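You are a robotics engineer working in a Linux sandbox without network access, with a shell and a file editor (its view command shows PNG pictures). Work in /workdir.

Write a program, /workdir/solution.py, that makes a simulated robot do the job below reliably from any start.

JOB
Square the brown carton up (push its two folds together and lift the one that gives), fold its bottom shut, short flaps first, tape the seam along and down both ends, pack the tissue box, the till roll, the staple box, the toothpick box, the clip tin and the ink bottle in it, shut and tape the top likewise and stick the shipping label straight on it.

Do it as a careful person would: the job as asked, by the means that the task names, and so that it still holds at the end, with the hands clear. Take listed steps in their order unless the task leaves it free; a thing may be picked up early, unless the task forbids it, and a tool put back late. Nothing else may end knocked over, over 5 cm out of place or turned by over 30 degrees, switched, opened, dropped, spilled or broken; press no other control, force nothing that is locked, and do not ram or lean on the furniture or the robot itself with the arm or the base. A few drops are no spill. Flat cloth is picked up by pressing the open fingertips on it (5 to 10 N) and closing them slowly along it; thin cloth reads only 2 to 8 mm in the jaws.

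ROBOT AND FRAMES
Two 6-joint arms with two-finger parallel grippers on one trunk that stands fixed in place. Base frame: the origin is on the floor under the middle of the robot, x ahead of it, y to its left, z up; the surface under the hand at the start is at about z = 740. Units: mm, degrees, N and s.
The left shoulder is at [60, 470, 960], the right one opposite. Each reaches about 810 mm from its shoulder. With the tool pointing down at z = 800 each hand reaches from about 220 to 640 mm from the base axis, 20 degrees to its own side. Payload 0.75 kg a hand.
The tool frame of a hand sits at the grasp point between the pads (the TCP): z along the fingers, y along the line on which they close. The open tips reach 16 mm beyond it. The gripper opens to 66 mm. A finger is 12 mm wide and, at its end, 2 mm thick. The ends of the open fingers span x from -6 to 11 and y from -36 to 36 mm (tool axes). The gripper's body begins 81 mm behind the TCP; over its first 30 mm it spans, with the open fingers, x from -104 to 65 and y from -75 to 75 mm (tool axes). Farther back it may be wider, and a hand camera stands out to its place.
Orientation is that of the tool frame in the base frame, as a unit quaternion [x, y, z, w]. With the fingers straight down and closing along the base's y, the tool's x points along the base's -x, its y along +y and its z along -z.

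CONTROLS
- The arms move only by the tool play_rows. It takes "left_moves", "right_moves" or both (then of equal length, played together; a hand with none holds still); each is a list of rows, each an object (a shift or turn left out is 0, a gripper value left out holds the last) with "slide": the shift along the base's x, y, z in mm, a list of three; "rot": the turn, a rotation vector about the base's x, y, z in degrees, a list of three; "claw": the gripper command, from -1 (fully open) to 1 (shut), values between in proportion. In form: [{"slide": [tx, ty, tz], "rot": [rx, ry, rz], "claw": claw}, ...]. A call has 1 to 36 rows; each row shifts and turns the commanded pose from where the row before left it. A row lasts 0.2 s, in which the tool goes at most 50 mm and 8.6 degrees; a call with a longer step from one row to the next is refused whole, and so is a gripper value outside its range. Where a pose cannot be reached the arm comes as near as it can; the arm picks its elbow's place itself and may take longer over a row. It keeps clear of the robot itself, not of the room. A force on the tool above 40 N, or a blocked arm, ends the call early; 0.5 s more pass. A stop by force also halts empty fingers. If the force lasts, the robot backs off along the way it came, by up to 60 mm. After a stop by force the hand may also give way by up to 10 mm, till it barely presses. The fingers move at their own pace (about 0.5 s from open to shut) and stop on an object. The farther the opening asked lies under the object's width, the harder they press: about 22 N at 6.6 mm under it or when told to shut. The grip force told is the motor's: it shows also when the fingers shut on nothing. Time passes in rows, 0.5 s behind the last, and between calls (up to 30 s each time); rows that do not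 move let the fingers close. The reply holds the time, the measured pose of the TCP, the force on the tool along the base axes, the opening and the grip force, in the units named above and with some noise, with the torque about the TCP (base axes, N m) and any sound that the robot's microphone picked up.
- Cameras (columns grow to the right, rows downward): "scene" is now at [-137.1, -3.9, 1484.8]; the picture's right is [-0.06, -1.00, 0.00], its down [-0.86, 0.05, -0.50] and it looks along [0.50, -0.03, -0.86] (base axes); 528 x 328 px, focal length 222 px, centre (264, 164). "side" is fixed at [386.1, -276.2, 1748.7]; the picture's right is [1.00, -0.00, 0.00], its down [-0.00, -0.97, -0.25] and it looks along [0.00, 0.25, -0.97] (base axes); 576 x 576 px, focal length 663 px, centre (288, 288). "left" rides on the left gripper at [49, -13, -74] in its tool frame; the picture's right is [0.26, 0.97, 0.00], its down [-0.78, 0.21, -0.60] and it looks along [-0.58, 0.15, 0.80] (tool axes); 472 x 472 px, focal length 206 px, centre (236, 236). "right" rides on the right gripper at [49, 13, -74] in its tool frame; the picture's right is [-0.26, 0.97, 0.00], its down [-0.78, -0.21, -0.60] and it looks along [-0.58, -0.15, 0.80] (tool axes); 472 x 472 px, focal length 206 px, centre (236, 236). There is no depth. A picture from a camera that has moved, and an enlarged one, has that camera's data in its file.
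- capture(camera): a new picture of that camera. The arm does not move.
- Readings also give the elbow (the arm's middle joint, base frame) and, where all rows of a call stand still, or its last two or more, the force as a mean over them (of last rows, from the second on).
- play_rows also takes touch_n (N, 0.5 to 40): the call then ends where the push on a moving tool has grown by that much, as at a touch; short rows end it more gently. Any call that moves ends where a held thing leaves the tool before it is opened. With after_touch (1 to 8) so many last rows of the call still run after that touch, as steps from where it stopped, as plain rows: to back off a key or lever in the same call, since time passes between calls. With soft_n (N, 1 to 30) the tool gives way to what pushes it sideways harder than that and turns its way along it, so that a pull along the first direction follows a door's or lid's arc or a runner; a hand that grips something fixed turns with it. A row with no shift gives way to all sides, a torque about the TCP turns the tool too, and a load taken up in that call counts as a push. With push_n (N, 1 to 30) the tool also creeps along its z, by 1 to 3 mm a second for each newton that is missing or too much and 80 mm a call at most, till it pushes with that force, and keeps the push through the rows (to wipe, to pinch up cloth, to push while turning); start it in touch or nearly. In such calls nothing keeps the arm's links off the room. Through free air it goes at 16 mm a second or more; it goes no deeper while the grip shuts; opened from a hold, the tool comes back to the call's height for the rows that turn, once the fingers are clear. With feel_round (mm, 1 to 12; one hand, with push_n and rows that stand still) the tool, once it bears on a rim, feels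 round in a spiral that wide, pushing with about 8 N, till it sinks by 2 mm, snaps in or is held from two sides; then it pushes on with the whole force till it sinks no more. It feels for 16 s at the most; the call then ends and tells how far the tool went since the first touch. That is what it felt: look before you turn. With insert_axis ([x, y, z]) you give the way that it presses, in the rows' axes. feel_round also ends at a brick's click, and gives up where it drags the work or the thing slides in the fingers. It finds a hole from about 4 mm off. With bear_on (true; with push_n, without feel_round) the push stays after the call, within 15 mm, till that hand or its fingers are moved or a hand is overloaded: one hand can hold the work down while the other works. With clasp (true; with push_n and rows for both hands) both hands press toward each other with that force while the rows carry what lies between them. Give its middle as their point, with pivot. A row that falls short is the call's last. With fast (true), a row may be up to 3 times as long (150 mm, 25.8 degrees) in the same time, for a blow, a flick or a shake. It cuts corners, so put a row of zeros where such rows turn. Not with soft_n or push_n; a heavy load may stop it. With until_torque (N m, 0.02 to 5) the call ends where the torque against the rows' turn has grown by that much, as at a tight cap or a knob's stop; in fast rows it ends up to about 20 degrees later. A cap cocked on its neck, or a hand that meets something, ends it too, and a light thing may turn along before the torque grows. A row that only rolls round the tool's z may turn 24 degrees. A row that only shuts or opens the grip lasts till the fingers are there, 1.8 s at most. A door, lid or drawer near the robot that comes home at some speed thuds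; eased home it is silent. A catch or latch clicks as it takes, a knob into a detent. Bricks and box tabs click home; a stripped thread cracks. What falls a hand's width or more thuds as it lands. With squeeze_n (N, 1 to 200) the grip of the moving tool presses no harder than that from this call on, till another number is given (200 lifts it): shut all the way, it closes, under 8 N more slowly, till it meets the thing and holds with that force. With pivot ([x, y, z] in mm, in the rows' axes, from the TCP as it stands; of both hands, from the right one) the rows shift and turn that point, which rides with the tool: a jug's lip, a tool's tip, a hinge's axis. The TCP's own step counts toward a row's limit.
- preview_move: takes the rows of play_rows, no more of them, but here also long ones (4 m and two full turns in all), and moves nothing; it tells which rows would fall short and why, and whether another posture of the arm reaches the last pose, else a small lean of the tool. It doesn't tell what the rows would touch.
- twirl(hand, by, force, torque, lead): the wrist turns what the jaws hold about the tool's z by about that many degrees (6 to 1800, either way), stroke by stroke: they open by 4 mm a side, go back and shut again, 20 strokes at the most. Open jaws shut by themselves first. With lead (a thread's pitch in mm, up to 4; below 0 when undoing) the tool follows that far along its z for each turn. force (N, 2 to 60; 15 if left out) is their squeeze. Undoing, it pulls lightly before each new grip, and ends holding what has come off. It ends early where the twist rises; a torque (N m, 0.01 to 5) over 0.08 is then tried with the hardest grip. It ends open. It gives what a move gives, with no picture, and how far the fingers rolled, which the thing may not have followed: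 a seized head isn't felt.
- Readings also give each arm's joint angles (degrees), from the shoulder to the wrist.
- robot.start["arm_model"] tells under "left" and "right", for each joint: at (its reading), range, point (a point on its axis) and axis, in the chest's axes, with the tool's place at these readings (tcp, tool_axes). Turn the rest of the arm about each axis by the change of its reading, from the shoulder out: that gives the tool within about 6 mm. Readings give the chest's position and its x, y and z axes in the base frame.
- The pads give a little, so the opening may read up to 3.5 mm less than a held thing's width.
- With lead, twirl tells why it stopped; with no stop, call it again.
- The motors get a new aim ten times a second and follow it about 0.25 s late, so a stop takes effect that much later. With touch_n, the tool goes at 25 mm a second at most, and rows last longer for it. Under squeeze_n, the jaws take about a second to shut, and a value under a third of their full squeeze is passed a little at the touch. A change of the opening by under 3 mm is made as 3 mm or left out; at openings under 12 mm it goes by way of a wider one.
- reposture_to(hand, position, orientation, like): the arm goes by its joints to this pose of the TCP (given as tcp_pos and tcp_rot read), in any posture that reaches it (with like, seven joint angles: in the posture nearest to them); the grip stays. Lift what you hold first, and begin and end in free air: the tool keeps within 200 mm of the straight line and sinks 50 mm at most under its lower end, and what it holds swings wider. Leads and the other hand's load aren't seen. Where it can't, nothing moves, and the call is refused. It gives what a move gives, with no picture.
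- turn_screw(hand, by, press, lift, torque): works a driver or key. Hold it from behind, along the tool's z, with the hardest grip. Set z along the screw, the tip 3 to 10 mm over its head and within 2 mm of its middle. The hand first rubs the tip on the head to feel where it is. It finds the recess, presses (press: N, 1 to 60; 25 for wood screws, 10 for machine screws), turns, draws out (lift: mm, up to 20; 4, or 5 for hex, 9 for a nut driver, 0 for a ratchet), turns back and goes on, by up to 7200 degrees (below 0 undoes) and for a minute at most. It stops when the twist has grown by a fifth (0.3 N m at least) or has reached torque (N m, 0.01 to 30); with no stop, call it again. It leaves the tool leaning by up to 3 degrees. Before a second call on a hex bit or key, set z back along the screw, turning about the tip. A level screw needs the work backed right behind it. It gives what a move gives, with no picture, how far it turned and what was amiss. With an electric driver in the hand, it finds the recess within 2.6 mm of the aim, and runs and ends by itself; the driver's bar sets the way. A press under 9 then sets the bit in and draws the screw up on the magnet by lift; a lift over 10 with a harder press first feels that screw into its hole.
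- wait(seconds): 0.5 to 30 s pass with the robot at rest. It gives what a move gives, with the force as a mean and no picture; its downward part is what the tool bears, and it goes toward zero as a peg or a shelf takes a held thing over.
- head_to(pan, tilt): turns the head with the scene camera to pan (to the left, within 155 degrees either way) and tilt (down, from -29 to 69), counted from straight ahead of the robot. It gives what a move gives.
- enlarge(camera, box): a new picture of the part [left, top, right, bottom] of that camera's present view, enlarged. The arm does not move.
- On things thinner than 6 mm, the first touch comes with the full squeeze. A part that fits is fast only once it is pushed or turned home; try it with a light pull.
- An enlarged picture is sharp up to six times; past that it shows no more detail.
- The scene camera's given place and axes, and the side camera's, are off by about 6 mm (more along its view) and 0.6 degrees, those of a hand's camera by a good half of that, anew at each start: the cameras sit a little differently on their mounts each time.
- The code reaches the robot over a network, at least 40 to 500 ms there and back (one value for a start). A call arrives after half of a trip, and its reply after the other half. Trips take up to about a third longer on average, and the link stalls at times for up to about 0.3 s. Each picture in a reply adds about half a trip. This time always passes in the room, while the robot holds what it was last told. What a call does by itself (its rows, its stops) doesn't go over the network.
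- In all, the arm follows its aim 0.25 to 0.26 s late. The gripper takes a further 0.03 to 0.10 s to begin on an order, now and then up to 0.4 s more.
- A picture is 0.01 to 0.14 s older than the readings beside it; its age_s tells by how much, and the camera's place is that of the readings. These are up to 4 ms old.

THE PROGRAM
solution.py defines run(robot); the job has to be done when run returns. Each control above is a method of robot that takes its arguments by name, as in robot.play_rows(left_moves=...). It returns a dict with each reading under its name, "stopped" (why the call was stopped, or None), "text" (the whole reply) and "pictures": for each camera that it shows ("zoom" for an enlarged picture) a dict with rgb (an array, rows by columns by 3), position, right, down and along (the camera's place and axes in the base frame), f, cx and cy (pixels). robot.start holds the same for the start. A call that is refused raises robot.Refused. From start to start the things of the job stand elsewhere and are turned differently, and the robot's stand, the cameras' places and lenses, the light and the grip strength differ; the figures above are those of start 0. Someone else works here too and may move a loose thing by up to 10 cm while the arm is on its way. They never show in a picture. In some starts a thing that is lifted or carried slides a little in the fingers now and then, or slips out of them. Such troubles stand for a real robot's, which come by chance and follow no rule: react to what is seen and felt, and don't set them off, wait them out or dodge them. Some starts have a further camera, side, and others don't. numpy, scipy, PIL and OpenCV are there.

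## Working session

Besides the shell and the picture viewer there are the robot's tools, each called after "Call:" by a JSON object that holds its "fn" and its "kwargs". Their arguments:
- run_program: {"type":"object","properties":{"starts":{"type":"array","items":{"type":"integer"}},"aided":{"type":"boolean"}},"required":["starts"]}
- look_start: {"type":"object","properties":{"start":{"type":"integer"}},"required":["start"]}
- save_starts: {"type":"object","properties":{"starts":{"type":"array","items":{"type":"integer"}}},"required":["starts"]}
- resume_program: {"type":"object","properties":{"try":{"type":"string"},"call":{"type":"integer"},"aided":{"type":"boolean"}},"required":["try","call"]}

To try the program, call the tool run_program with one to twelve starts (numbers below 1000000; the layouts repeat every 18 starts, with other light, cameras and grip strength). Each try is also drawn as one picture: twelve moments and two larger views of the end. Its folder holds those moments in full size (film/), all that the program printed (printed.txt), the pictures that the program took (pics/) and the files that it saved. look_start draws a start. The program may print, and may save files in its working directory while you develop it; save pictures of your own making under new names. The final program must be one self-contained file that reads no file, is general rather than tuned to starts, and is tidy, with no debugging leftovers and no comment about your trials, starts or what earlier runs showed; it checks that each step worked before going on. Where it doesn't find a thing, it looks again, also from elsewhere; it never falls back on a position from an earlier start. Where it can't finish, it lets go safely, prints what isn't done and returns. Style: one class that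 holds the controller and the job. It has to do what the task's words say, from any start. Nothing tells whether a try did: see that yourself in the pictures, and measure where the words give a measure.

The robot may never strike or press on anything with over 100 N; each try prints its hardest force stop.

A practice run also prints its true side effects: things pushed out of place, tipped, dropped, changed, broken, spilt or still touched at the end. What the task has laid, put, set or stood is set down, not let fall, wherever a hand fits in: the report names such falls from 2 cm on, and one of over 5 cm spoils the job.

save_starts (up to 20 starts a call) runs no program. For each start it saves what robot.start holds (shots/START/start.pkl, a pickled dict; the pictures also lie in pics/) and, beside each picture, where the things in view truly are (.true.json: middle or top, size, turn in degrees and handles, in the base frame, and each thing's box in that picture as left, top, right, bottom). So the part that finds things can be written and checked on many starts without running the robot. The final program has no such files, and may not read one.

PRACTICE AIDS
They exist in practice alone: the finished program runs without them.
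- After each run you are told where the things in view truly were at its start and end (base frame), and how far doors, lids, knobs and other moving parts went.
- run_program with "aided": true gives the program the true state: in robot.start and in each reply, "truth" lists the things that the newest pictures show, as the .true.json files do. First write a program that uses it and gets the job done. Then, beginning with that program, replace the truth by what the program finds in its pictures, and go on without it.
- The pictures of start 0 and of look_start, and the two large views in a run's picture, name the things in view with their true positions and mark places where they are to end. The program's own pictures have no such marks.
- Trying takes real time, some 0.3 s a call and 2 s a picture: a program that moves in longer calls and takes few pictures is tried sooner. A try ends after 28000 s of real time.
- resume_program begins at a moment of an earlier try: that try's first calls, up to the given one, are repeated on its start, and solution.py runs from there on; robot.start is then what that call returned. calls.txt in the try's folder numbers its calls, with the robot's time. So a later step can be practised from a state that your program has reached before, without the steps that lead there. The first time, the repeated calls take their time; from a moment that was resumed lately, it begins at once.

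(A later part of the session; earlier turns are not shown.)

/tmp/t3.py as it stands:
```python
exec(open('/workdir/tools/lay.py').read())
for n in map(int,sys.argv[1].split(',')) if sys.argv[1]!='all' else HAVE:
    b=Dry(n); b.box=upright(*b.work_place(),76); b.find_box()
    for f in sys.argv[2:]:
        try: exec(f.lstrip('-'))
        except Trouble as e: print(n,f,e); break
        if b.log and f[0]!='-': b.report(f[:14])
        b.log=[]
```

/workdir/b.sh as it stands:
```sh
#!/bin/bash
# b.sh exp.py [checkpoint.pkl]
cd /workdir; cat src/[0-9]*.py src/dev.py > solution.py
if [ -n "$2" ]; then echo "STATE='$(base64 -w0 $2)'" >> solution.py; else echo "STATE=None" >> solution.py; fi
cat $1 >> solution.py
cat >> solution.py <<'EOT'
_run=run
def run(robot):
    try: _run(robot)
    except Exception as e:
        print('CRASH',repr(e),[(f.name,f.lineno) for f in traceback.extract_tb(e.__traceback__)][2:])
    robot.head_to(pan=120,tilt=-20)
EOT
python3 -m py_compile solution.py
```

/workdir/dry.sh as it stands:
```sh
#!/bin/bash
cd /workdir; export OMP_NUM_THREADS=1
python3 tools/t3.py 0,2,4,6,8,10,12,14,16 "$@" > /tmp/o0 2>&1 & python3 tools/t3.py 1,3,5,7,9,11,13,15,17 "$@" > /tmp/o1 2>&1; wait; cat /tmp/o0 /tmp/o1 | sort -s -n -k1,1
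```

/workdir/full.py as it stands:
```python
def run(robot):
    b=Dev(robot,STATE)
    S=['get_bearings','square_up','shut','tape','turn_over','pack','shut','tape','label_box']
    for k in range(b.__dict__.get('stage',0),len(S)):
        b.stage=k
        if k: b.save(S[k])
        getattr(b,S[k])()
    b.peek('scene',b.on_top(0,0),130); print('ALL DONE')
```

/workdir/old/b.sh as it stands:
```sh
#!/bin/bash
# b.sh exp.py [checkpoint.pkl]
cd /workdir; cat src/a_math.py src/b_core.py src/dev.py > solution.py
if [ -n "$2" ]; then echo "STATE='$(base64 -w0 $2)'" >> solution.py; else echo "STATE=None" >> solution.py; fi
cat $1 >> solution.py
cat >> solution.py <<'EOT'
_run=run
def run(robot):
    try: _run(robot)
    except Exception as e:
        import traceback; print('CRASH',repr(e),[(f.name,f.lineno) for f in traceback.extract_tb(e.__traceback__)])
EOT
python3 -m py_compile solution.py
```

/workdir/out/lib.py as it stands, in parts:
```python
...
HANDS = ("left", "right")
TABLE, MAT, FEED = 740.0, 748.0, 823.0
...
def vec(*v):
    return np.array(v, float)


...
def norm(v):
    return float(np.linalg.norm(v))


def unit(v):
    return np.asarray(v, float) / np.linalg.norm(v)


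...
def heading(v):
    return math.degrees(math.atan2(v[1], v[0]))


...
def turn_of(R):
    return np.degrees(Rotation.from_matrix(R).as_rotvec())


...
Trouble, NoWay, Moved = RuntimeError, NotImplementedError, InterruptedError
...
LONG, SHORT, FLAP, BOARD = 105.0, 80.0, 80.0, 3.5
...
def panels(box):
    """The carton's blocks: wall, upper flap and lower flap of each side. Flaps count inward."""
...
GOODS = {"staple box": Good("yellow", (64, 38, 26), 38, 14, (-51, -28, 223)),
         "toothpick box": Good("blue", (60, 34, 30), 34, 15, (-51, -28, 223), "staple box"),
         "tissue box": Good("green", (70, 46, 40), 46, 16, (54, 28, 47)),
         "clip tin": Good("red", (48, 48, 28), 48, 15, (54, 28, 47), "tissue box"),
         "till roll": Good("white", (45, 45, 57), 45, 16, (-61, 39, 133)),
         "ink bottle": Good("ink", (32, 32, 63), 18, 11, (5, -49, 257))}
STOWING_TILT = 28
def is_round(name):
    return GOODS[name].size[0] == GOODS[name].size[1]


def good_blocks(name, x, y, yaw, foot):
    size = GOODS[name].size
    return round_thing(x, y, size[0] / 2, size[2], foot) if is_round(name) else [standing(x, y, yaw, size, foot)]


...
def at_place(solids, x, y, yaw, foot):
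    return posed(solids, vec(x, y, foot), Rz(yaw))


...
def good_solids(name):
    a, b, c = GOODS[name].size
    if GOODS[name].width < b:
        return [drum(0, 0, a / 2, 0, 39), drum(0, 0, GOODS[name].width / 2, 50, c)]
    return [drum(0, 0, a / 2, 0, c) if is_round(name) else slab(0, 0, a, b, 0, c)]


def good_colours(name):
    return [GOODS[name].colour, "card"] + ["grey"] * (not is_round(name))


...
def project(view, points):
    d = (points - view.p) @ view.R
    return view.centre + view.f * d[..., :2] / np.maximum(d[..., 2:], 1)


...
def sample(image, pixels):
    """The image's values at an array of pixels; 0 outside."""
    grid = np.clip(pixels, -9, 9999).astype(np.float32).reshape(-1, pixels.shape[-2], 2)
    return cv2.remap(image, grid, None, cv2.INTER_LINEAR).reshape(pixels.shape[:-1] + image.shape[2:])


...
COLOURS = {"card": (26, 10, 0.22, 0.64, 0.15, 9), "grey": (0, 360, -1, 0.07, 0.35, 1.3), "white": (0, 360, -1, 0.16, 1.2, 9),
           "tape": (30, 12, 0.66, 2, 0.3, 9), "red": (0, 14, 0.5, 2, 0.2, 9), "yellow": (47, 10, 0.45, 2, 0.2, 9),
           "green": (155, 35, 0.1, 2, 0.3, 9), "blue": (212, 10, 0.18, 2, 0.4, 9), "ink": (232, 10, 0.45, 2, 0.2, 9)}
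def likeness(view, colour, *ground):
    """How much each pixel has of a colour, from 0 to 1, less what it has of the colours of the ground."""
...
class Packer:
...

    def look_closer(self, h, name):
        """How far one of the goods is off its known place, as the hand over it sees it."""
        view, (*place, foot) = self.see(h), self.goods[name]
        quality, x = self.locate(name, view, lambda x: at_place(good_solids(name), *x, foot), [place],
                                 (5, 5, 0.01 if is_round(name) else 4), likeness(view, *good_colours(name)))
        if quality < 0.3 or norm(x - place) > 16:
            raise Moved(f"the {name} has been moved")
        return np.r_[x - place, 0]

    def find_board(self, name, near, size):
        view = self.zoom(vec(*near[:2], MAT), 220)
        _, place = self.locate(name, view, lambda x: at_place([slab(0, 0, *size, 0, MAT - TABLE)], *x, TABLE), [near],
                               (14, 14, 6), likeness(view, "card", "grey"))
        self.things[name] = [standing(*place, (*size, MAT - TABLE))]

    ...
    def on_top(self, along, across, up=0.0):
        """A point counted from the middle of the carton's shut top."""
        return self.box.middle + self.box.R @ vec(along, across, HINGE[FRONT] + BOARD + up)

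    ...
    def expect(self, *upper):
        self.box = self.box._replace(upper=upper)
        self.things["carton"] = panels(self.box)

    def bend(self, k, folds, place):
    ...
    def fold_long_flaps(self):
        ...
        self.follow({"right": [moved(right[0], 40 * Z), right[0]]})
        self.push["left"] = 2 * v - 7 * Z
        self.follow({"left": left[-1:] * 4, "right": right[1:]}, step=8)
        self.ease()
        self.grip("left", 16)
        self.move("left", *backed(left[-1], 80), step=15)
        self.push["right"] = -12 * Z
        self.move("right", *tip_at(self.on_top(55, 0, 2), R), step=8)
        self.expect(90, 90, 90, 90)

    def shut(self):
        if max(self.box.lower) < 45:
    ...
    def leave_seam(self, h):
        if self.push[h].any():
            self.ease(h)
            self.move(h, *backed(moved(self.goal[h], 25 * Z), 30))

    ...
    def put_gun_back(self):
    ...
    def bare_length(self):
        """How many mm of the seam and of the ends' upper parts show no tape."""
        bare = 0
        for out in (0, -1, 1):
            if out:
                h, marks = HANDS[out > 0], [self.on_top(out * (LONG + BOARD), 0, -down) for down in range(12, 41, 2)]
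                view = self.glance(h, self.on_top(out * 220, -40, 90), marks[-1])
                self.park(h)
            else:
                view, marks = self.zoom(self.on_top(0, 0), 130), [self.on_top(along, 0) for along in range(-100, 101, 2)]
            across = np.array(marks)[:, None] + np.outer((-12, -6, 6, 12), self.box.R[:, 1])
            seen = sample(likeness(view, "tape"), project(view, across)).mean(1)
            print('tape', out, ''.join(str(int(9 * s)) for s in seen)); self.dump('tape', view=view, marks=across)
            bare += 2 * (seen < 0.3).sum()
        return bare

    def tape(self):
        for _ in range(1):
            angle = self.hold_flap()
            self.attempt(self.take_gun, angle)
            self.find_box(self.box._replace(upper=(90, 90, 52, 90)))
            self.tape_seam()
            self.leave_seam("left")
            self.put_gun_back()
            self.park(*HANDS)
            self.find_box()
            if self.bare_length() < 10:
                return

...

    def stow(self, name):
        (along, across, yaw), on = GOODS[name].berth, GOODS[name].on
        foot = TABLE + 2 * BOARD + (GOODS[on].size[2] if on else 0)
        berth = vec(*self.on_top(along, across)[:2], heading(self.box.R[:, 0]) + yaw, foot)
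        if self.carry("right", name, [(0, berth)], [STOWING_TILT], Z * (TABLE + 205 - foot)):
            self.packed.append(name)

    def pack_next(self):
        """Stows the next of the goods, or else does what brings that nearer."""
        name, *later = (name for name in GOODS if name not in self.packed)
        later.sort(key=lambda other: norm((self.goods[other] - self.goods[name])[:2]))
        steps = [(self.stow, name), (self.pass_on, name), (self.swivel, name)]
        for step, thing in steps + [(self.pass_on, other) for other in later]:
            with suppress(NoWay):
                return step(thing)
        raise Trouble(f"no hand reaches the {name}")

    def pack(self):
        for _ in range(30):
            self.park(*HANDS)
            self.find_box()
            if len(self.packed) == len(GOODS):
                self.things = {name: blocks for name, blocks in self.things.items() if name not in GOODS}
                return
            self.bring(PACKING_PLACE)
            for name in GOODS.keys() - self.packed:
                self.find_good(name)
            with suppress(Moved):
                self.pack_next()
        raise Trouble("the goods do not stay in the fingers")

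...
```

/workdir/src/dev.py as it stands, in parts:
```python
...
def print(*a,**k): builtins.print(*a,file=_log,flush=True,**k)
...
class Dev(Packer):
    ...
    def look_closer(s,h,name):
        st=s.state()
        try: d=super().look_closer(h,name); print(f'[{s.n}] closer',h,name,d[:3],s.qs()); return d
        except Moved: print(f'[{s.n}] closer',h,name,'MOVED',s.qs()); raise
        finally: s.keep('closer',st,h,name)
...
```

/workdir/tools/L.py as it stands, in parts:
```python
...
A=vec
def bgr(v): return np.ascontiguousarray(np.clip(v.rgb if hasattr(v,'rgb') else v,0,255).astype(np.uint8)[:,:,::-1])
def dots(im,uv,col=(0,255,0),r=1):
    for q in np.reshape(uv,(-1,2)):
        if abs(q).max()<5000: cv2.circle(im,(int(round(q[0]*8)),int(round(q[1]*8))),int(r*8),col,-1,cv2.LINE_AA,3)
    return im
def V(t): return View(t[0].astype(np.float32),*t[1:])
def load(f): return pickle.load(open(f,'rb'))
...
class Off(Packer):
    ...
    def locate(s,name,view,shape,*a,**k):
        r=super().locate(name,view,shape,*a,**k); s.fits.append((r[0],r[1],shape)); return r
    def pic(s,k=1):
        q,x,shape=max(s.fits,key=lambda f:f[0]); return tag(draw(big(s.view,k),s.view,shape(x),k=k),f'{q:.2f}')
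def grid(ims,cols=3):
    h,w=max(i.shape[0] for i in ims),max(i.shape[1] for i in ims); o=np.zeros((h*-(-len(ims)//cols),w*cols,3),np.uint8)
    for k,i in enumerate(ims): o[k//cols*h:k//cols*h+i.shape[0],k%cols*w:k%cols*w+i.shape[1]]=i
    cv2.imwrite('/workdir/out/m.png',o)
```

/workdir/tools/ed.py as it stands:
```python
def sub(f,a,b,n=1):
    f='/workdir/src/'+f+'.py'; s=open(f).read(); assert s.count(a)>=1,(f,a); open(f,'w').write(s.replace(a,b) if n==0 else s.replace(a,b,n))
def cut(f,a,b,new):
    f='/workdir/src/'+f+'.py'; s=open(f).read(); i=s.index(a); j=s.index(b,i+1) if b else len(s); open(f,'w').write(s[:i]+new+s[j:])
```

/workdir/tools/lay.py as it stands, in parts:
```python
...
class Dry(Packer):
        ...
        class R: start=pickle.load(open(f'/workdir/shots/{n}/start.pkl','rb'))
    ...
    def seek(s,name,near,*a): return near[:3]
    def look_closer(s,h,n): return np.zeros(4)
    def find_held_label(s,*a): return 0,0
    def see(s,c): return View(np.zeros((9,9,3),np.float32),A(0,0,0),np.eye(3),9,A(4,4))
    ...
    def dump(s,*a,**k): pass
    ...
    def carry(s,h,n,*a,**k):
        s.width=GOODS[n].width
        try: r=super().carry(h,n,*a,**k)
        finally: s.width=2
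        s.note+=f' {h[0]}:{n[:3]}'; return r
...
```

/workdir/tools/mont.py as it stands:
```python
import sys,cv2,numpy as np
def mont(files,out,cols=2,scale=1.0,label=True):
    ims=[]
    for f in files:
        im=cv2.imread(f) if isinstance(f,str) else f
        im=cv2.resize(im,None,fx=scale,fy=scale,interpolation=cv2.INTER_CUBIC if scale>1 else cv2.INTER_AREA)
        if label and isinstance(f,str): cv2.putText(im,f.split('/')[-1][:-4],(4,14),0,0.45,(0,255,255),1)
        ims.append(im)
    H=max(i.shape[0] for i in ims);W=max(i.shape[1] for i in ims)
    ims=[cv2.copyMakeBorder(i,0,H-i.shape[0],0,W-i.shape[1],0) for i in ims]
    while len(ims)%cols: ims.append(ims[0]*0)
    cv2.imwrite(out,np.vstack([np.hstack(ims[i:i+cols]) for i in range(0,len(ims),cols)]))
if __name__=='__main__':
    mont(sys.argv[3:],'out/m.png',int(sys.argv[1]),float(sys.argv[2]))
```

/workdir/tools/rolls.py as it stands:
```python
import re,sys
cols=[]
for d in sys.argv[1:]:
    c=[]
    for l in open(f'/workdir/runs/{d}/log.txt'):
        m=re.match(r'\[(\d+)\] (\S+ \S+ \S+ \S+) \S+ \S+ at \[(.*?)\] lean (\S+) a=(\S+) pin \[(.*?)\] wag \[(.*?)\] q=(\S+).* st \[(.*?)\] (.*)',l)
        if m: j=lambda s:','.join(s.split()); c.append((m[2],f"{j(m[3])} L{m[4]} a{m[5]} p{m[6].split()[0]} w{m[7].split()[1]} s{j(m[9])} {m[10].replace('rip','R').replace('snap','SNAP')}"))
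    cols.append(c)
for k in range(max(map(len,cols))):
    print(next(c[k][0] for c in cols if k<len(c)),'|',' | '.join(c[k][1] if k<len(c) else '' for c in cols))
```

```bash
cd /workdir && grep -v "^\[[0-9]*\] -\?[0-9.]* [0-9]* -\?[0-9]* [0-9]* " runs/103_start15/log.txt | cut -c1-220; python3 tools/rolls.py 103_start15
```

```text
CHECKPOINT 132 shut t=227
[138] grip right 2.2 33.2
[142] box U [ 375 -203  -77   92    1    0   -2   22] q=0.63 off [-5 -3 -2  2] err [0 0 0 0 1 0 0 0] dz -1
[147] grip right 2.4 33.3
[151] box U [ 376 -199  -74   88    0   24   -2   22] q=0.64 off [-4  1  1 -2] err [0 0 0 0 0 1 0 0] dz -1
[158] box U [ 375 -194  -73   87    0  106   -2   99] q=0.68 off [-1  5  0  0] err [-1  1  0  0  1  2 -1 -1] dz -1
[163] grip left 2.2 33.0
[171] box U [ 367 -200  -79   89   88   91   91   87] q=0.65 off [-8 -6 -6  1] err [-3  1  0  0 -2  1  0 -3] dz -1
CHECKPOINT 171 tape t=298
[184] grip right 21.8 32.7
[187] grasp at [298 167 -50] lean 0 a=-18 pin [-9 -5 -1] wag [0 0] q=0.64 TRUE [299 169 -54]
[189] grasp at [298 174 -51] lean 0 a=-22 pin [-13  -3  -2] wag [0 0] q=0.64 TRUE [298 174 -52]
[191] grasp at [300 176 -49] lean 0 a=-27 pin [-14  -3  -3] wag [0 0] q=0.66 TRUE [300 176 -50]
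[193] grasp at [300 178 -48] lean -0 a=-32 pin [-15  -2  -3] wag [0 0] q=0.63 TRUE [299 176 -48]
[194] box U [ 367 -200  -79   89   88   89   52   89] q=0.61x2 off [0 0 0 0] err [-3  1  0  0 -2 -1 -1 -1] dz -1
[199] grasp at [142  -2  81] lean 20 a=-36 pin [-15  -1  -5] wag [0 0] q=0.67 TRUE [139  -6  81]
[201] grasp at [-139    8   74] lean 20 a=-36 pin [-17  -2  -3] wag [-1  0] q=0.67 TRUE [-141    4   74]
[204] grasp at [-138    2  -46] lean 3 a=-35 pin [-17  -3  -1] wag [-1  1] q=0.67 TRUE [-138   -2  -48]
[276] grasp at [ 292 -144  -65] lean -1 a=-15 pin [-18   0  -4] wag [-1  0] q=0.69 TRUE [ 290 -149  -63]
[285] tape gun [ 439 -435   -2] q=0.58 moved 10 err [-3  3  0] z 748 tilt 0
[289] box U [ 363 -196  -81   89   82   87   43   89] q=0.58 off [-4  4 -1  0] err [ -1   1   0   0  -9  -3 -47  89] dz -1
tape 0 99999999999999999999999999999999999999999999999999999999999999999999999999999999999999999999999999999
tape -1 000000000000000
tape 1 999999999999999
CHECKPOINT 296 turn_over t=464
[309] box L [ 422 -114  -78   91    0    0    0    0] q=0.72x2 off [ 2 -1  2  1] err [-1  1  0  0  0  0  0  0] dz 0
[314] grip right 3.3 33.4
[318] box U [ 418 -215  -95   91    1    0    0    0] q=0.68x2 off [-2  0  0  0] err [-2  1  0  0  0  0  0  0] dz -0
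CHECKPOINT 318 pack t=521
[329] closer left staple box MOVED q=0.29
[340] closer left staple box [-2.4  1.4 -0.4] q=0.30
[346] grip left 37.4 8.1
[363] tissue box [474 319 -26] q=0.42 moved 0 err [-3  1  0] z 748 tilt 0
[367] closer right staple box MOVED q=0.00
[376] staple box [410  72  79] q=0.59 moved 59 err [-2  1  0] z 740 tilt 0
[377] tissue box [474 319 -26] q=0.42 moved 0 err [-3  1  0] z 748 tilt 0
[381] closer right staple box [ 0.6  3.9 -0. ] q=0.69
[387] grip right 37.4 8.3
[402] grip right 2.4 33.3
[414] closer left toothpick box [-2.9 -0.5 -1. ] q=0.37
[419] grip left 33.0 8.7
[441] closer right toothpick box [1.6 4.  0.1] q=0.68
[446] grip right 33.0 9.1
[466] closer left tissue box MOVED q=0.26
[475] closer left tissue box MOVED q=0.26
[484] closer left tissue box MOVED q=0.27
[490] tissue box [474 319 -26] q=0.42 moved 0 err [-3  1  0] z 748 tilt 0
[493] closer left tissue box MOVED q=0.26
[502] closer left tissue box MOVED q=0.26
[511] closer left tissue box MOVED q=0.27
[520] closer left tissue box MOVED q=0.28
[529] closer left tissue box MOVED q=0.26
[538] closer left tissue box MOVED q=0.25
[547] closer left tissue box MOVED q=0.25
[556] closer left tissue box MOVED q=0.26
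[565] closer left tissue box MOVED q=0.24
[574] closer left tissue box MOVED q=0.23
[580] tissue box [474 319 154] q=0.42 moved 0 err [-3  1  0] z 748 tilt 0
[583] closer left tissue box MOVED q=0.26
[589] tissue box [474 319 154] q=0.41 moved 0 err [-3  1  0] z 748 tilt 0
[592] closer left tissue box MOVED q=0.25
[601] closer left tissue box MOVED q=0.25
[610] closer left tissue box MOVED q=0.25
[619] closer left tissue box MOVED q=0.25
[628] closer left tissue box MOVED q=0.25
[634] tissue box [474 319 -27] q=0.41 moved 0 err [-3  1 -1] z 748 tilt 0
[637] closer left tissue box MOVED q=0.24
[646] closer left tissue box MOVED q=0.23
[655] closer left tissue box MOVED q=0.24
[664] closer left tissue box MOVED q=0.25
[670] tissue box [474 319 -26] q=0.42 moved 0 err [-3  1  0] z 748 tilt 0
[673] closer left tissue box MOVED q=0.24
CRASH RuntimeError('the goods do not stay in the fingers') [('pack', 1783)]
-128 0 -44 3 | -128,2,-49 L3 a-34 p-17 w1 s1,0,3 
-120.5 0 -44 3 | -121,6,-39 L3 a-34 p-16 w-5 s0,-2,1 R
-120.5 0 -44 3 | -122,1,-38 L3 a-34 p-13 w-5 s0,-4,-2 
-120.5 0 -24 3 | -121,3,-28 L3 a-33 p-16 w-6 s0,-2,-1 R
-120.5 0 -4 3 | -121,-3,-5 L2 a-33 p-16 w-5 s0,-1,0 R
-126 0 -2 3 | -126,-4,-9 L3 a-33 p-16 w0 s1,1,3 
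-128 8 68 14 | -129,4,68 L14 a-33 p-17 w0 s2,3,3 
-90 8 68 14 | -91,8,66 L14 a-34 p-18 w0 s2,3,3 
-90 4 40 10 | -90,4,44 L10 a-34 p-19 w0 s2,2,0 
-90 0 17 8 | -91,-3,18 L9 a-35 p-18 w0 s3,1,0 
-90 0 12 8 | -87,-3,13 L8 a-35 p-17 w1 s2,3,0 R
-90 0 12 8 | -90,0,13 L9 a-35 p-18 w0 s2,3,0 
-80 0 12 8 | -83,0,12 L8 a-35 p-18 w0 s4,4,0 
-56 0 12 8 | -60,0,12 L9 a-35 p-18 w0 s7,6,0 R
-31 0 12 8 | -33,-2,13 L9 a-35 p-17 w0 s8,6,0 R
-6 0 12 8 | -8,-3,13 L10 a-36 p-17 w0 s8,6,0 R
19 0 12 8 | 19,3,12 L8 a-35 p-17 w1 s10,6,0 R
44 0 12 8 | 44,2,12 L9 a-35 p-17 w0 s9,5,0 R
69 0 12 8 | 70,1,11 L9 a-35 p-17 w0 s8,4,0 R
94 0 12 8 | 95,2,10 L9 a-35 p-18 w0 s8,3,0 R
94 0 16 8 | 103,4,16 L8 a-35 p-18 w0 s2,1,0 
106 0 26 25 | 105,5,30 L25 a-35 p-18 w0 s4,-1,-3 
122 0 22 55 | 123,1,28 L56 a-36 p-17 w0 s3,-4,-6 
134 0 6 74 | 139,3,6 L75 a-36 p-18 w0 s-1,-6,-6 
132 0 -12 80 | 135,1,-15 L80 a-35 p-18 w1 s-2,-6,-5 
120.5 0 -12 80 | 119,-2,-9 L82 a-36 p-19 w1 s0,-6,-5 
120.5 0 -12 80 | 117,-1,-7 L82 a-35 p-20 w1 s0,-5,-6 R
120.5 0 -24 80 | 118,-1,-23 L81 a-35 p-19 w1 s0,-4,-7 
120.5 0 -35 80 | 118,0,-37 L81 a-35 p-19 w2 s0,-3,-6 R
120.5 0 -45 80 | 119,1,-47 L81 a-35 p-19 w2 s0,-4,-7 
120.5 0 -45 65 | 115,2,-42 L67 a-35 p-19 w3 s0,-5,-9 
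120.5 0 -45 52 | 118,7,-46 L53 a-34 p-18 w5 s0,-7,-11 
120.5 0 -45 45 | 116,4,-45 L48 a-35 p-18 w4 s0,-10,-10 
120.5 0 -45 38 | 122,7,-46 L39 a-34 p-18 w6 s0,-12,-11 SNAP
```

View /workdir/runs/103_start15/film.png

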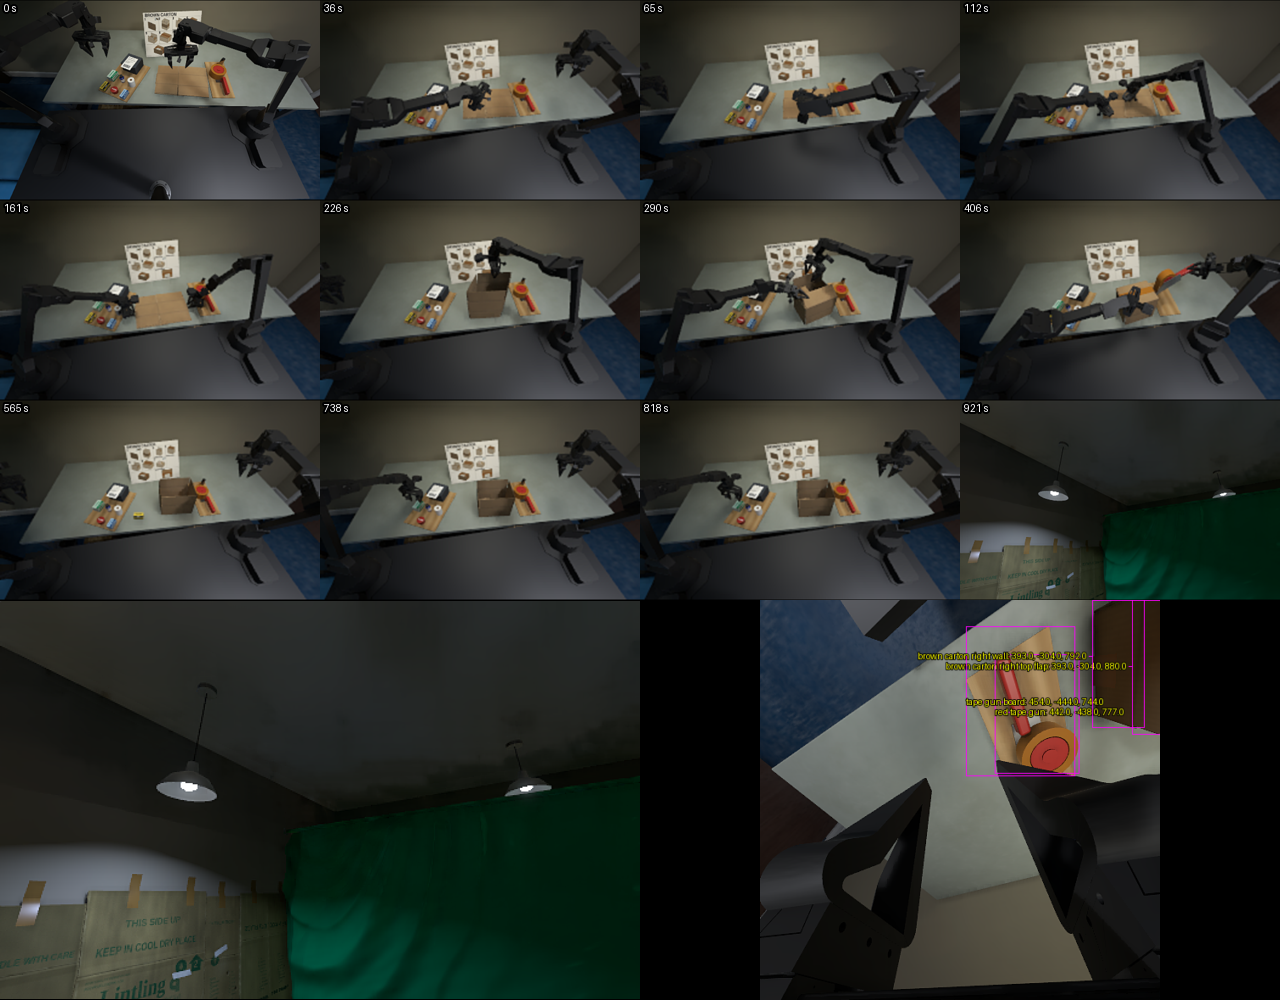

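```bash
cd /workdir && ls runs/103_start15/ | grep -v "^v_" | head -30; cat > /tmp/a.py <<'E'
exec(open('/workdir/tools/L.py').read())
ims=[]
for f in sorted(glob.glob('/workdir/runs/103_start15/d_*tape.pkl')):
    d=load(f); v=V(d['view']); ims.append(dots(bgr(v),project(v,d['marks']),r=.6))
for f in sorted(glob.glob('/workdir/runs/103_start15/v_*held.pkl'))[11:17:2]:
    d=load(f); ims.append(bgr(V(d['view'])))
grid(ims,3)
E
python3 /tmp/a.py
```

```text
calls.txt
ck_132.pkl
ck_171.pkl
ck_296.pkl
ck_318.pkl
d_0290_tape.pkl
d_0293_tape.pkl
d_0296_tape.pkl
film
film.png
log.txt
pics
printed.txt
solution.py
```

View /workdir/out/m.png

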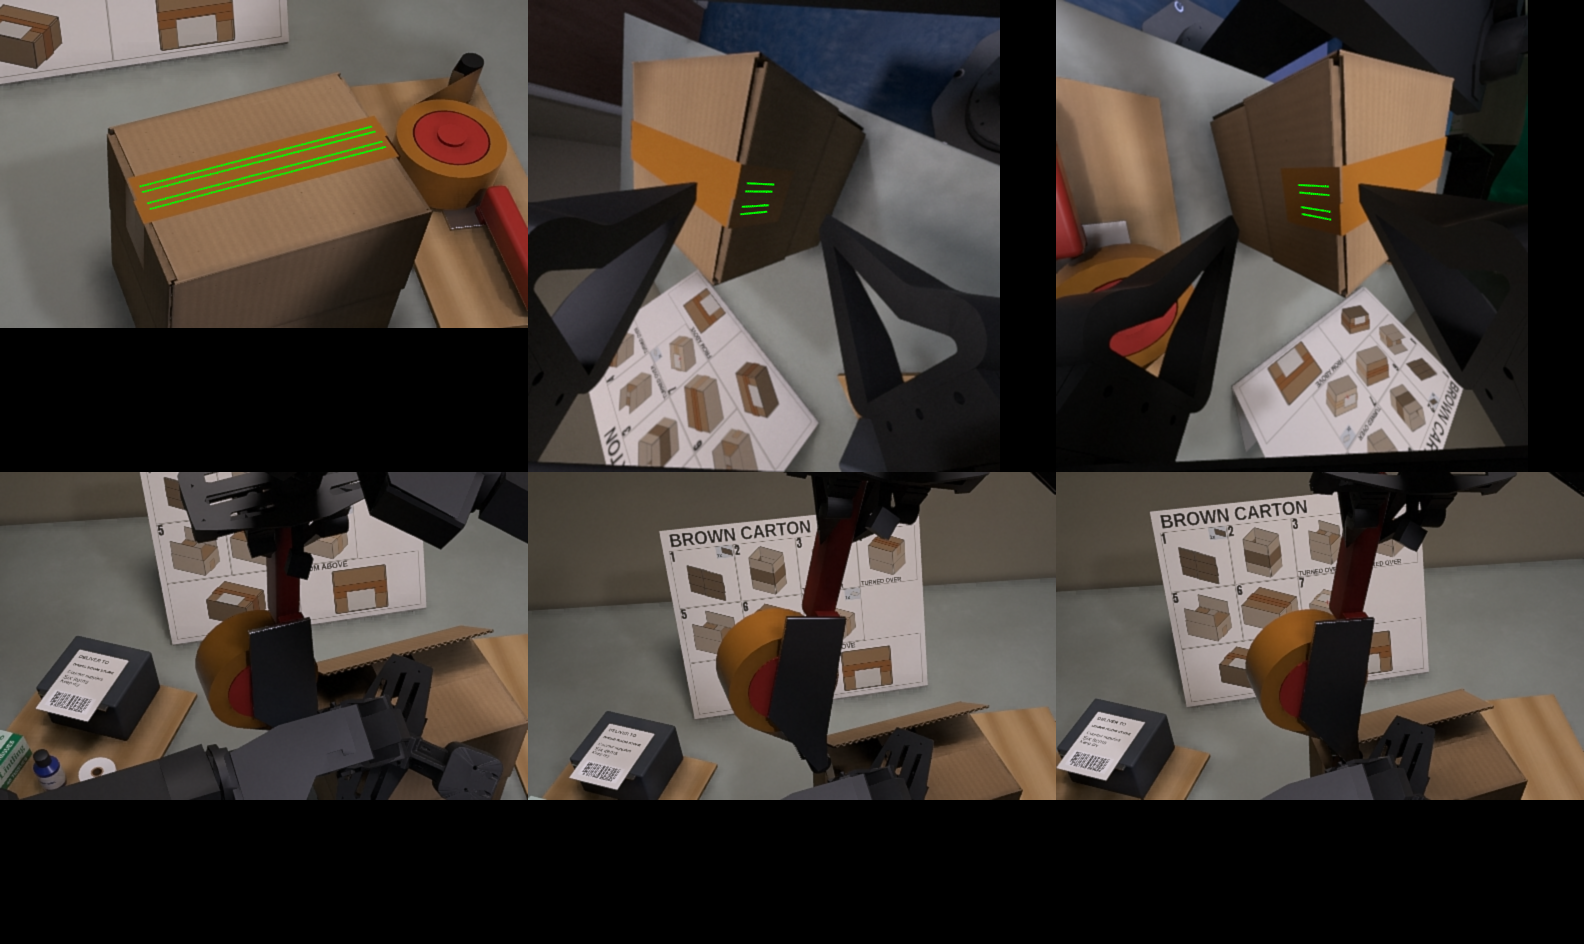

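```bash
cd /workdir; cat > /tmp/a.py <<'E'
exec(open('/workdir/tools/L.py').read())
ims=[]
for f in sorted(glob.glob('/workdir/runs/103_start15/d_*tape.pkl')):
    d=load(f); v=V(d['view']); m=d['marks']; mid=m.mean(1); e=unit(m[0,-1]-m[0,0]); a=unit(mid[-1]-mid[0])
    g=mid[0]+np.arange(-20,100,.5)[:,None,None]*a+np.arange(-70,70,.5)[None,:,None]*e
    im=sample(v.rgb,project(v,g)); ims.append(bgr(im*130/np.median(im[...,0])))
    print(f[-13:],'in',im[50:90,110:170].mean((0,1)),'out',im[50:90,50:80].mean((0,1)),im[50:90,200:230].mean((0,1)))
grid(ims,3); cv2.imwrite('/workdir/out/m2.png',cv2.imread('/workdir/out/m.png'))
ims=[]
for f in sorted(glob.glob('/workdir/runs/103_start15/v_*closer.pkl'))[1:7]:
    o=Off(f)
    try: o.look_closer(*o.args)
    except Moved: pass
    ims.append(o.pic())
grid(ims,3)
E
python3 /tmp/a.py
```

```text
0290_tape.pkl in [149.5  91.1  34.1] out [141.8 109.7  82.3] [142.9 110.4  82.3]
0293_tape.pkl in [44.7 31.9 19.8] out [33.8 27.4 19.5] [37.2 29.  19.7]
0296_tape.pkl in [60.7 34.9 11.2] out [71.9 54.1 40.5] [43.2 30.2 18.1]
```

View /workdir/out/m.png

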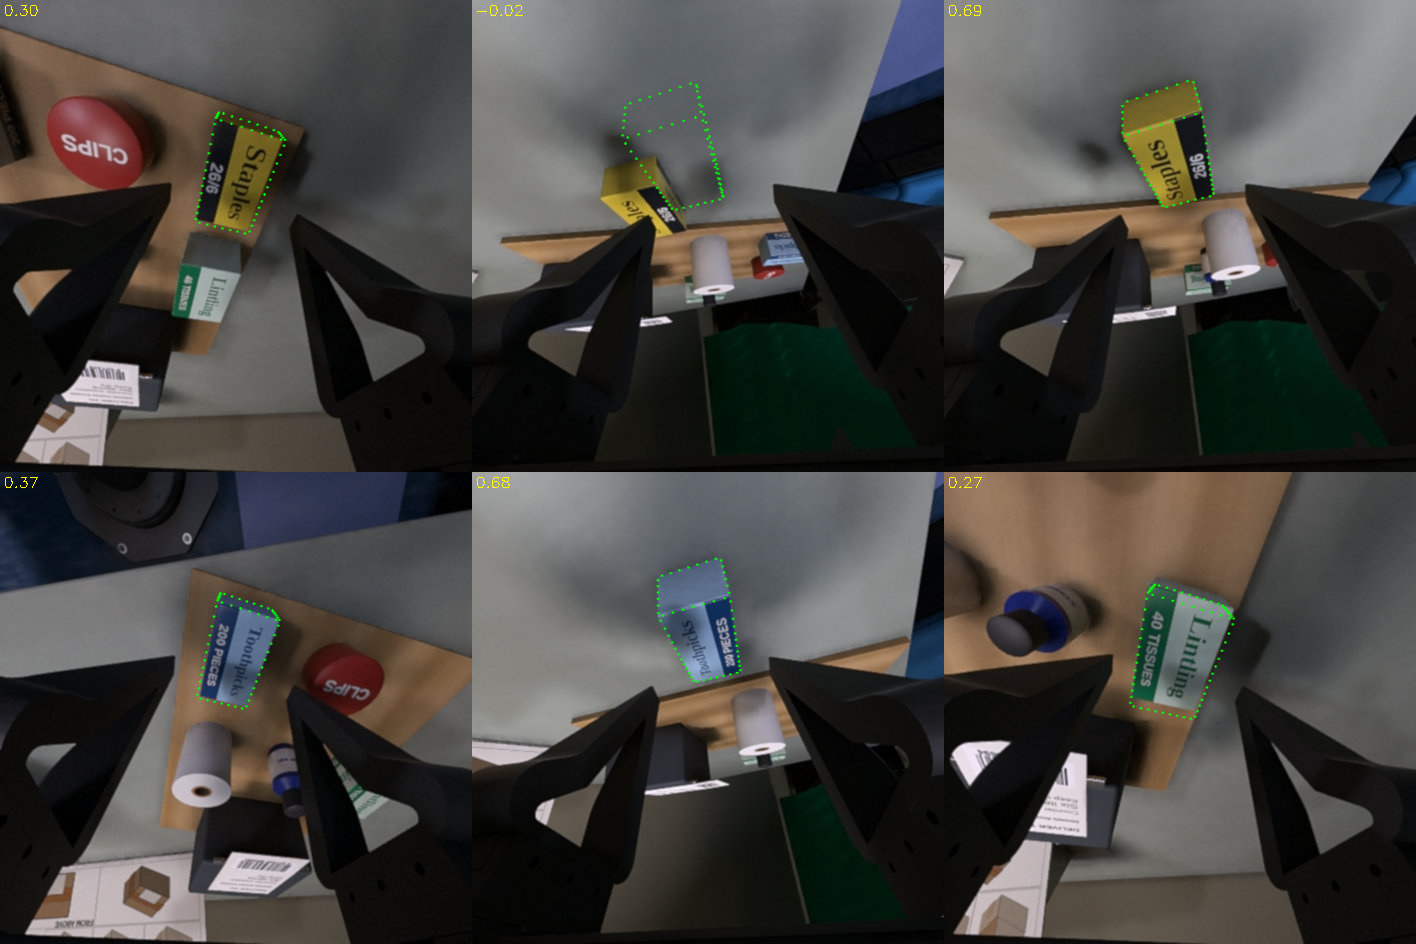

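View /workdir/out/m2.png

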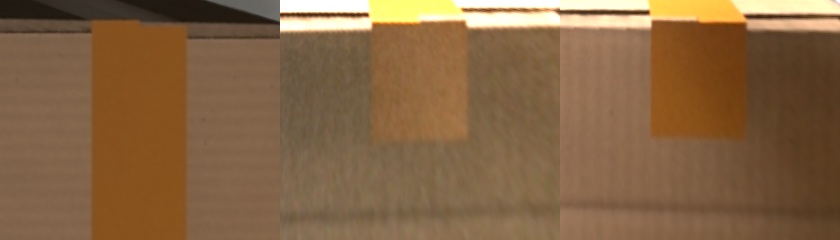

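```bash
cd /workdir && cat > /tmp/a.py <<'E'
exec(open('/workdir/tools/L.py').read())
ims=[]
for f in sorted(glob.glob('/workdir/runs/103_start15/v_*closer.pkl'))[0:9]:
    o=Off(f); h,name=o.args; view=o.view; place=o.goods[name]
    q,x=o.locate(name,view,lambda x:at_place(good_solids(name),*x),[place+(0,0,0,d) for d in(-5,0,5)],(5,5,4,3),likeness(view,*good_colours(name)))
    t=[t for t in o.d['truth'] if t['name']==name][0]
    print(h,name,round(q,2),x-place,'true-place',A(*t['centre'][:2])-place[:2], 'cam',view.p)
print(o.zero,o.mount,{h:turn_of(o.foot[h]) for h in HANDS})
E
python3 /tmp/a.py; ls tools; head -5 runs/102_start15/log.txt
```

```text
left staple box 0.6 [-2.5  0.5 -0.3 -5.1] true-place [ 2.2 -1. ] cam [335.2 375.2 890.3]
left staple box 0.61 [-1.9  0.6 -0.7 -4.9] true-place [ 2.4 -1. ] cam [334.7 373.3 891.1]
right staple box 0.01 [10.6 -2.  -0.7  3.9] true-place [57.3 21. ] cam [327.7 -34.9 852.3]
right staple box 0.7 [0.4 3.6 0.  0.5] true-place [ 2.3 -1.4] cam [380.1 -12.7 853.4]
left toothpick box 0.68 [-2.   0.2 -0.2 -3.8] true-place [ 2.2 -0.3] cam [266.  232.3 892.3]
right toothpick box 0.7 [1.4 3.8 0.5 0.3] true-place [ 2.2 -1.1] cam [314.3  -6.2 852.4]
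left tissue box 0.42 [-1.8  1.  -0.2 -5. ] true-place [ 2.8 -1. ] cam [423.2 332.1 901.8]
left tissue box 0.41 [-1.4  1.3 -0.2 -4.9] true-place [ 2.9 -1. ] cam [421.6 332.  901.1]
left tissue box 0.4 [-1.3  1.2 -0.4 -5.3] true-place [ 3.2 -1. ] cam [422.2 331.6 902.2]
{'left': array([-0.1, -0.2, -0.1, -0.6,  1.8, -1.9]), 'right': array([ 0.5,  0.2, -0.4, -1.1,  0.8, -0.6])} {'scene': array([-1.5, -0.7, -2.4,  0.1,  0.8,  0.5]), 'left': array([ 52.4, -12.5, -74.6, -31. , -24. ,  72.4]), 'right': array([ 52.6,  11.9, -75.7, -25.6, -33.2, 100.9])} {'left': array([-0.1,  0.5,  0. ]), 'right': array([0.4, 0.3, 0. ])}
L.py
berth.py
cal1.py
cal2.py
cal3.py
cal4.py
ed.py
gunfit.py
k.py
kin.py
lay.py
mont.py
ov.py
rolls.py
t3.py
top.py
u.py
views 21 flat [451.7 -91.9 -97. ]
[48] label [542 198 244] q=0.68 moved 91 err [-3  1  0] z 822 tilt 0
[49] tape gun [ 449 -437   -2] q=0.62 moved 35 err [-3  3  0] z 748 tilt 0
[52] staple box [388 362 -26] q=0.53x3 moved 106 err [-2  1  0] z 748 tilt 0
[53] toothpick box [319 222 154] q=0.60 moved 105 err [-2  0  0] z 748 tilt 0
```

```bash
cd /workdir && cat > /tmp/p.py <<'E'
exec(open('/workdir/tools/ed.py').read())
cut('4_look','    def look_closer','    def find_board','''    def look_closer(self, h, name):
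        """How far one of the goods is off its known place, as the hand over it sees it."""
        view, place = self.see(h), self.goods[name]
        quality, x = self.locate(name, view, lambda x: at_place(good_solids(name), *x), [place + (0, 0, 0, up) for up in (-5, 0, 5)],
                                 (5, 5, 0.01 if is_round(name) else 4, 3), likeness(view, *good_colours(name)))
        if quality < 0.27 or norm(x - place) > 18:
            raise Moved(f"the {name} has been moved")
        return x - place

''')
sub('6_fold','''        self.things["carton"] = panels(self.box)
''','''        self.things["carton"] = panels(self.box) + [b for name in self.packed for b in good_blocks(name, *self.berth(name))]
''')
cut('8_pack','    def stow(','    def pack_next','''    def berth(self, name):
        (along, across, yaw), on = GOODS[name].berth, GOODS[name].on
        return vec(*self.on_top(along, across)[:2], heading(self.box.R[:, 0]) + yaw, TABLE + 2 * BOARD + (GOODS[on].size[2] if on else 0))

    def stow(self, name):
        if self.carry("right", name, [(0, self.berth(name))], [STOWING_TILT], Z * (TABLE + 205 - self.berth(name)[3])):
            self.packed.append(name)
            del self.things[name]

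''')
sub('8_pack','''                self.things = {name: blocks for name, blocks in self.things.items() if name not in GOODS}
''','')
cut('7_tape','            across = np.array(marks)','        return bare','''            across = np.array(marks)[:, None] + np.outer(range(-40, 41, 2), self.box.R[:, 1])
            shades = np.log(sample(view.rgb, project(view, across)) + 3)
            contrast = np.linalg.norm(shades[:, 12:29].mean(1) - shades[:, np.r_[:5, -5:0]].mean(1), axis=1)
            print('tape', out, ''.join(str(min(9, int(20 * s))) for s in contrast[::2])); self.dump('tape', view=view, marks=across)
            bare += 2 * (contrast < 0.1).sum()
''')
sub('7_tape','''            self.leave_seam("left")
            self.put_gun_back()''','''            self.expect(90, 90, 90, 90)
            self.leave_seam("left")
            self.put_gun_back()''')
sub('2_sight','''"tape": (30, 12, 0.66, 2, 0.3, 9), ''','')
sub('dev',"closer',h,name,d[:3]","closer',h,name,d")
E
python3 /tmp/p.py; cat tools/lay.py; cat tools/t3.py
```

```text
exec(open('/workdir/tools/L.py').read())
import re,zlib
EDGE=[234,266,230,256,324,240,254,284,270,240,238,276,268,288,242,258,304,256]
def truth(n):
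    K={}
    for f in sorted(glob.glob(f'/workdir/shots/{n}/pics/*.true.json')):
        d=json.load(open(f)); K|={t['name']:t for t in (d if isinstance(d,list) else d.get('things',d.get('truth')))}
    for f in sorted(glob.glob('/workdir/runs/*/d_*_gun.pkl')):
        if int(f.split('start')[1].split('/')[0])%18==n: return K|pickle.load(open(f,'rb'))['known']
    return K
HAVE=list(range(18))
class Dry(Packer):
    def __init__(s,n):
        class R: start=pickle.load(open(f'/workdir/shots/{n}/start.pkl','rb'))
        s.dry=False; super().__init__(R); s.dry=True; s.known=K=truth(n); s.jaw={h:66 for h in HANDS}; s.log=[]; s.no=n
        for h in HANDS: s.posture[h]=PARK.copy(); s.goal[h]=s.forward(h,PARK)
        for f in sorted(glob.glob('/workdir/runs/1*/log.txt'))[::-1]:
            m=re.search(r'CHECKPOINT (\d+) square_up',open(f).read())
            if m and int(f.split('start')[1].split('/')[0])%18==n:
                d=pickle.loads(zlib.decompress(open(f.replace('log.txt',f'ck_{m[1]}.pkl'),'rb').read()))
                for k in 'things flat edge gun gun_home label goods'.split(): setattr(s,k,d[k])
                s.box=lying(*s.flat); return
        t=K.get('brown carton inside'); s.flat=A(*(t['top']+Rz(t['yaw'])[:,1]*45)[:2],t['yaw']) if t else A(*K['brown carton']['centre'][:2],K['brown carton']['yaw']); s.edge=EDGE[n]; s.box=lying(*s.flat)
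        m=A(*s.flat[:2],0)+Rz(s.flat[2])[:,0]*80; s.things['sheet']=[standing(m[0]+330,m[1],0,(200,600,400))]
        at=lambda n:A(*K[n]['centre'][:2],K[n]['yaw'])
        s.gun=s.gun_home=at('red tape gun'); s.label=at('shipping label'); s.find_gun(); s.find_label()
        for a,b in(('gun board','tape gun board'),('goods board',)*2):
            if b in K: t=K[b]; s.things[a]=[(Rz(t['yaw']),A(*t['centre']),A(*t['size'])/2)]
        for g in GOODS: s.goods[g]=at(g); s.find_good(g)
    def seek(s,name,near,*a): return near[:3]
    def look_closer(s,h,n): return np.zeros(4)
    def find_held_label(s,*a): return 0,0
    def see(s,c): return View(np.zeros((9,9,3),np.float32),A(0,0,0),np.eye(3),9,A(4,4))
    def zoom(s,*a): return s.see(0)
    def dump(s,*a,**k): pass
    def joints(s,h): return s.posture[h] if s.dry else super().joints(h)
    def opening(s,h): return s.jaw[h]
    def play(s,postures,jaws=None,hold=0,**o):
        s.jaw.update({h:o or s.width for h,o in (jaws or {}).items()})
        for k in range(len(next(iter(postures.values())))):
            for h in postures: s.posture[h]=postures[h][k]
            s.log.append((dict(s.posture),dict(s.jaw),{h:s.balls(h) for h in HANDS}))
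        for h in postures: s.goal[h]=s.forward(h,s.posture[h])
    def slide_flat(s,p): f=s.flat; super().slide_flat(p); s.note+=f' slide{np.round(s.flat-f).astype(int)}'
    def span(s): return max(super().span(),371) if s.tip('right')[2]<760 else super().span()
    note=''; width=2
    def report(s,tag='',skip=('carton','tape gun','table',*GOODS)):
        o=f'{s.no:2d} {tag}'
        for h in HANDS:
            qs=[l[0][h] for l in s.log]; k=int(np.argmin([min(margin(q),q[2]-24,abs(q[4])) for q in qs])); q=qs[k]
            B=[l[2][h] for l in s.log]
            c=min((gaps(np.vstack([x[16:] for x in B]),bs).min(),nm[:7]) for nm,bs in s.things.items() if nm not in skip)
            o+=f' | {h[0]} sl {min(margin(q),q[2]-24,abs(q[4])):3.0f} cl {c[0]:3.0f} {c[1]:7s}'
        d=[apart(*(l[2][h] for h in HANDS)) for l in s.log]
        print(' '.join(o.split()),f'arms {min(d):.0f}',s.note); s.log=[]; s.note=''
    def find_box(s,*a): s.things['carton']=panels(s.box)
    def find_grasp(s): pass
    def bare_length(s):
        import io,contextlib
        with contextlib.redirect_stdout(io.StringIO()): super().bare_length()
        return 0
    def carry(s,h,n,*a,**k):
        s.width=GOODS[n].width
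        try: r=super().carry(h,n,*a,**k)
        finally: s.width=2
        s.note+=f' {h[0]}:{n[:3]}'; return r
    def swivel(s,n): super().swivel(n); s.note+=f' SW:{n[:3]}'
    def bottom(s): s.box=upright(*s.work_place(),76); s.find_box()
    def packing(s): s.box=Box(A(*s.work_place(PACKING_PLACE)[:2],792.25),Rz(-95),90,(0,0,0,0),(90,)*4); s.find_box()
    def top(s,f=0):
        for n in GOODS: s.things.pop(n,0)
        s.box=Box(A(*s.work_place()[:2],792.25),Rz(-95),90,(f,)*4,(90,)*4); s.find_box(); s.note=f'{s.box.middle[:2]}'
    def take_gun(s,a): s.width=22; r=super().take_gun(a); s.width=2; return r
    def plan_label(s):
        r=super().plan_label(); s.note+=f" skew {wrap(heading(r[0][1][1][:,2])-s.label[2]-90):.0f} dir {heading(r[3][:,1]):.0f} v {(r[2]-s.box.middle)@s.box.R[:,1]:.0f}"; return r
exec(open('/workdir/tools/lay.py').read())
import traceback
for n in map(int,sys.argv[1].split(',')) if sys.argv[1]!='all' else HAVE:
    b=Dry(n)
    for f in sys.argv[2:]:
        try: exec(f.lstrip('-'))
        except Trouble as e: print(n,f,'FAIL',e,[x.name for x in traceback.extract_tb(e.__traceback__)][2:],b.note[:150]); break
        if b.log and f[0]!='-': b.report(f[2:9])
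        b.log=[]; b.note=''
```

```bash
cd /workdir && ./b.sh full.py && (nohup ./dry.sh -'b.square_up()' -'b.shut()' -'b.tape()' -'b.turn_over()' 'b.pack()' -'b.shut()' -'b.tape()' -'b.label_box()' > out/dry.txt 2>&1 &) ; sleep 1
```

```text
(no output)
```

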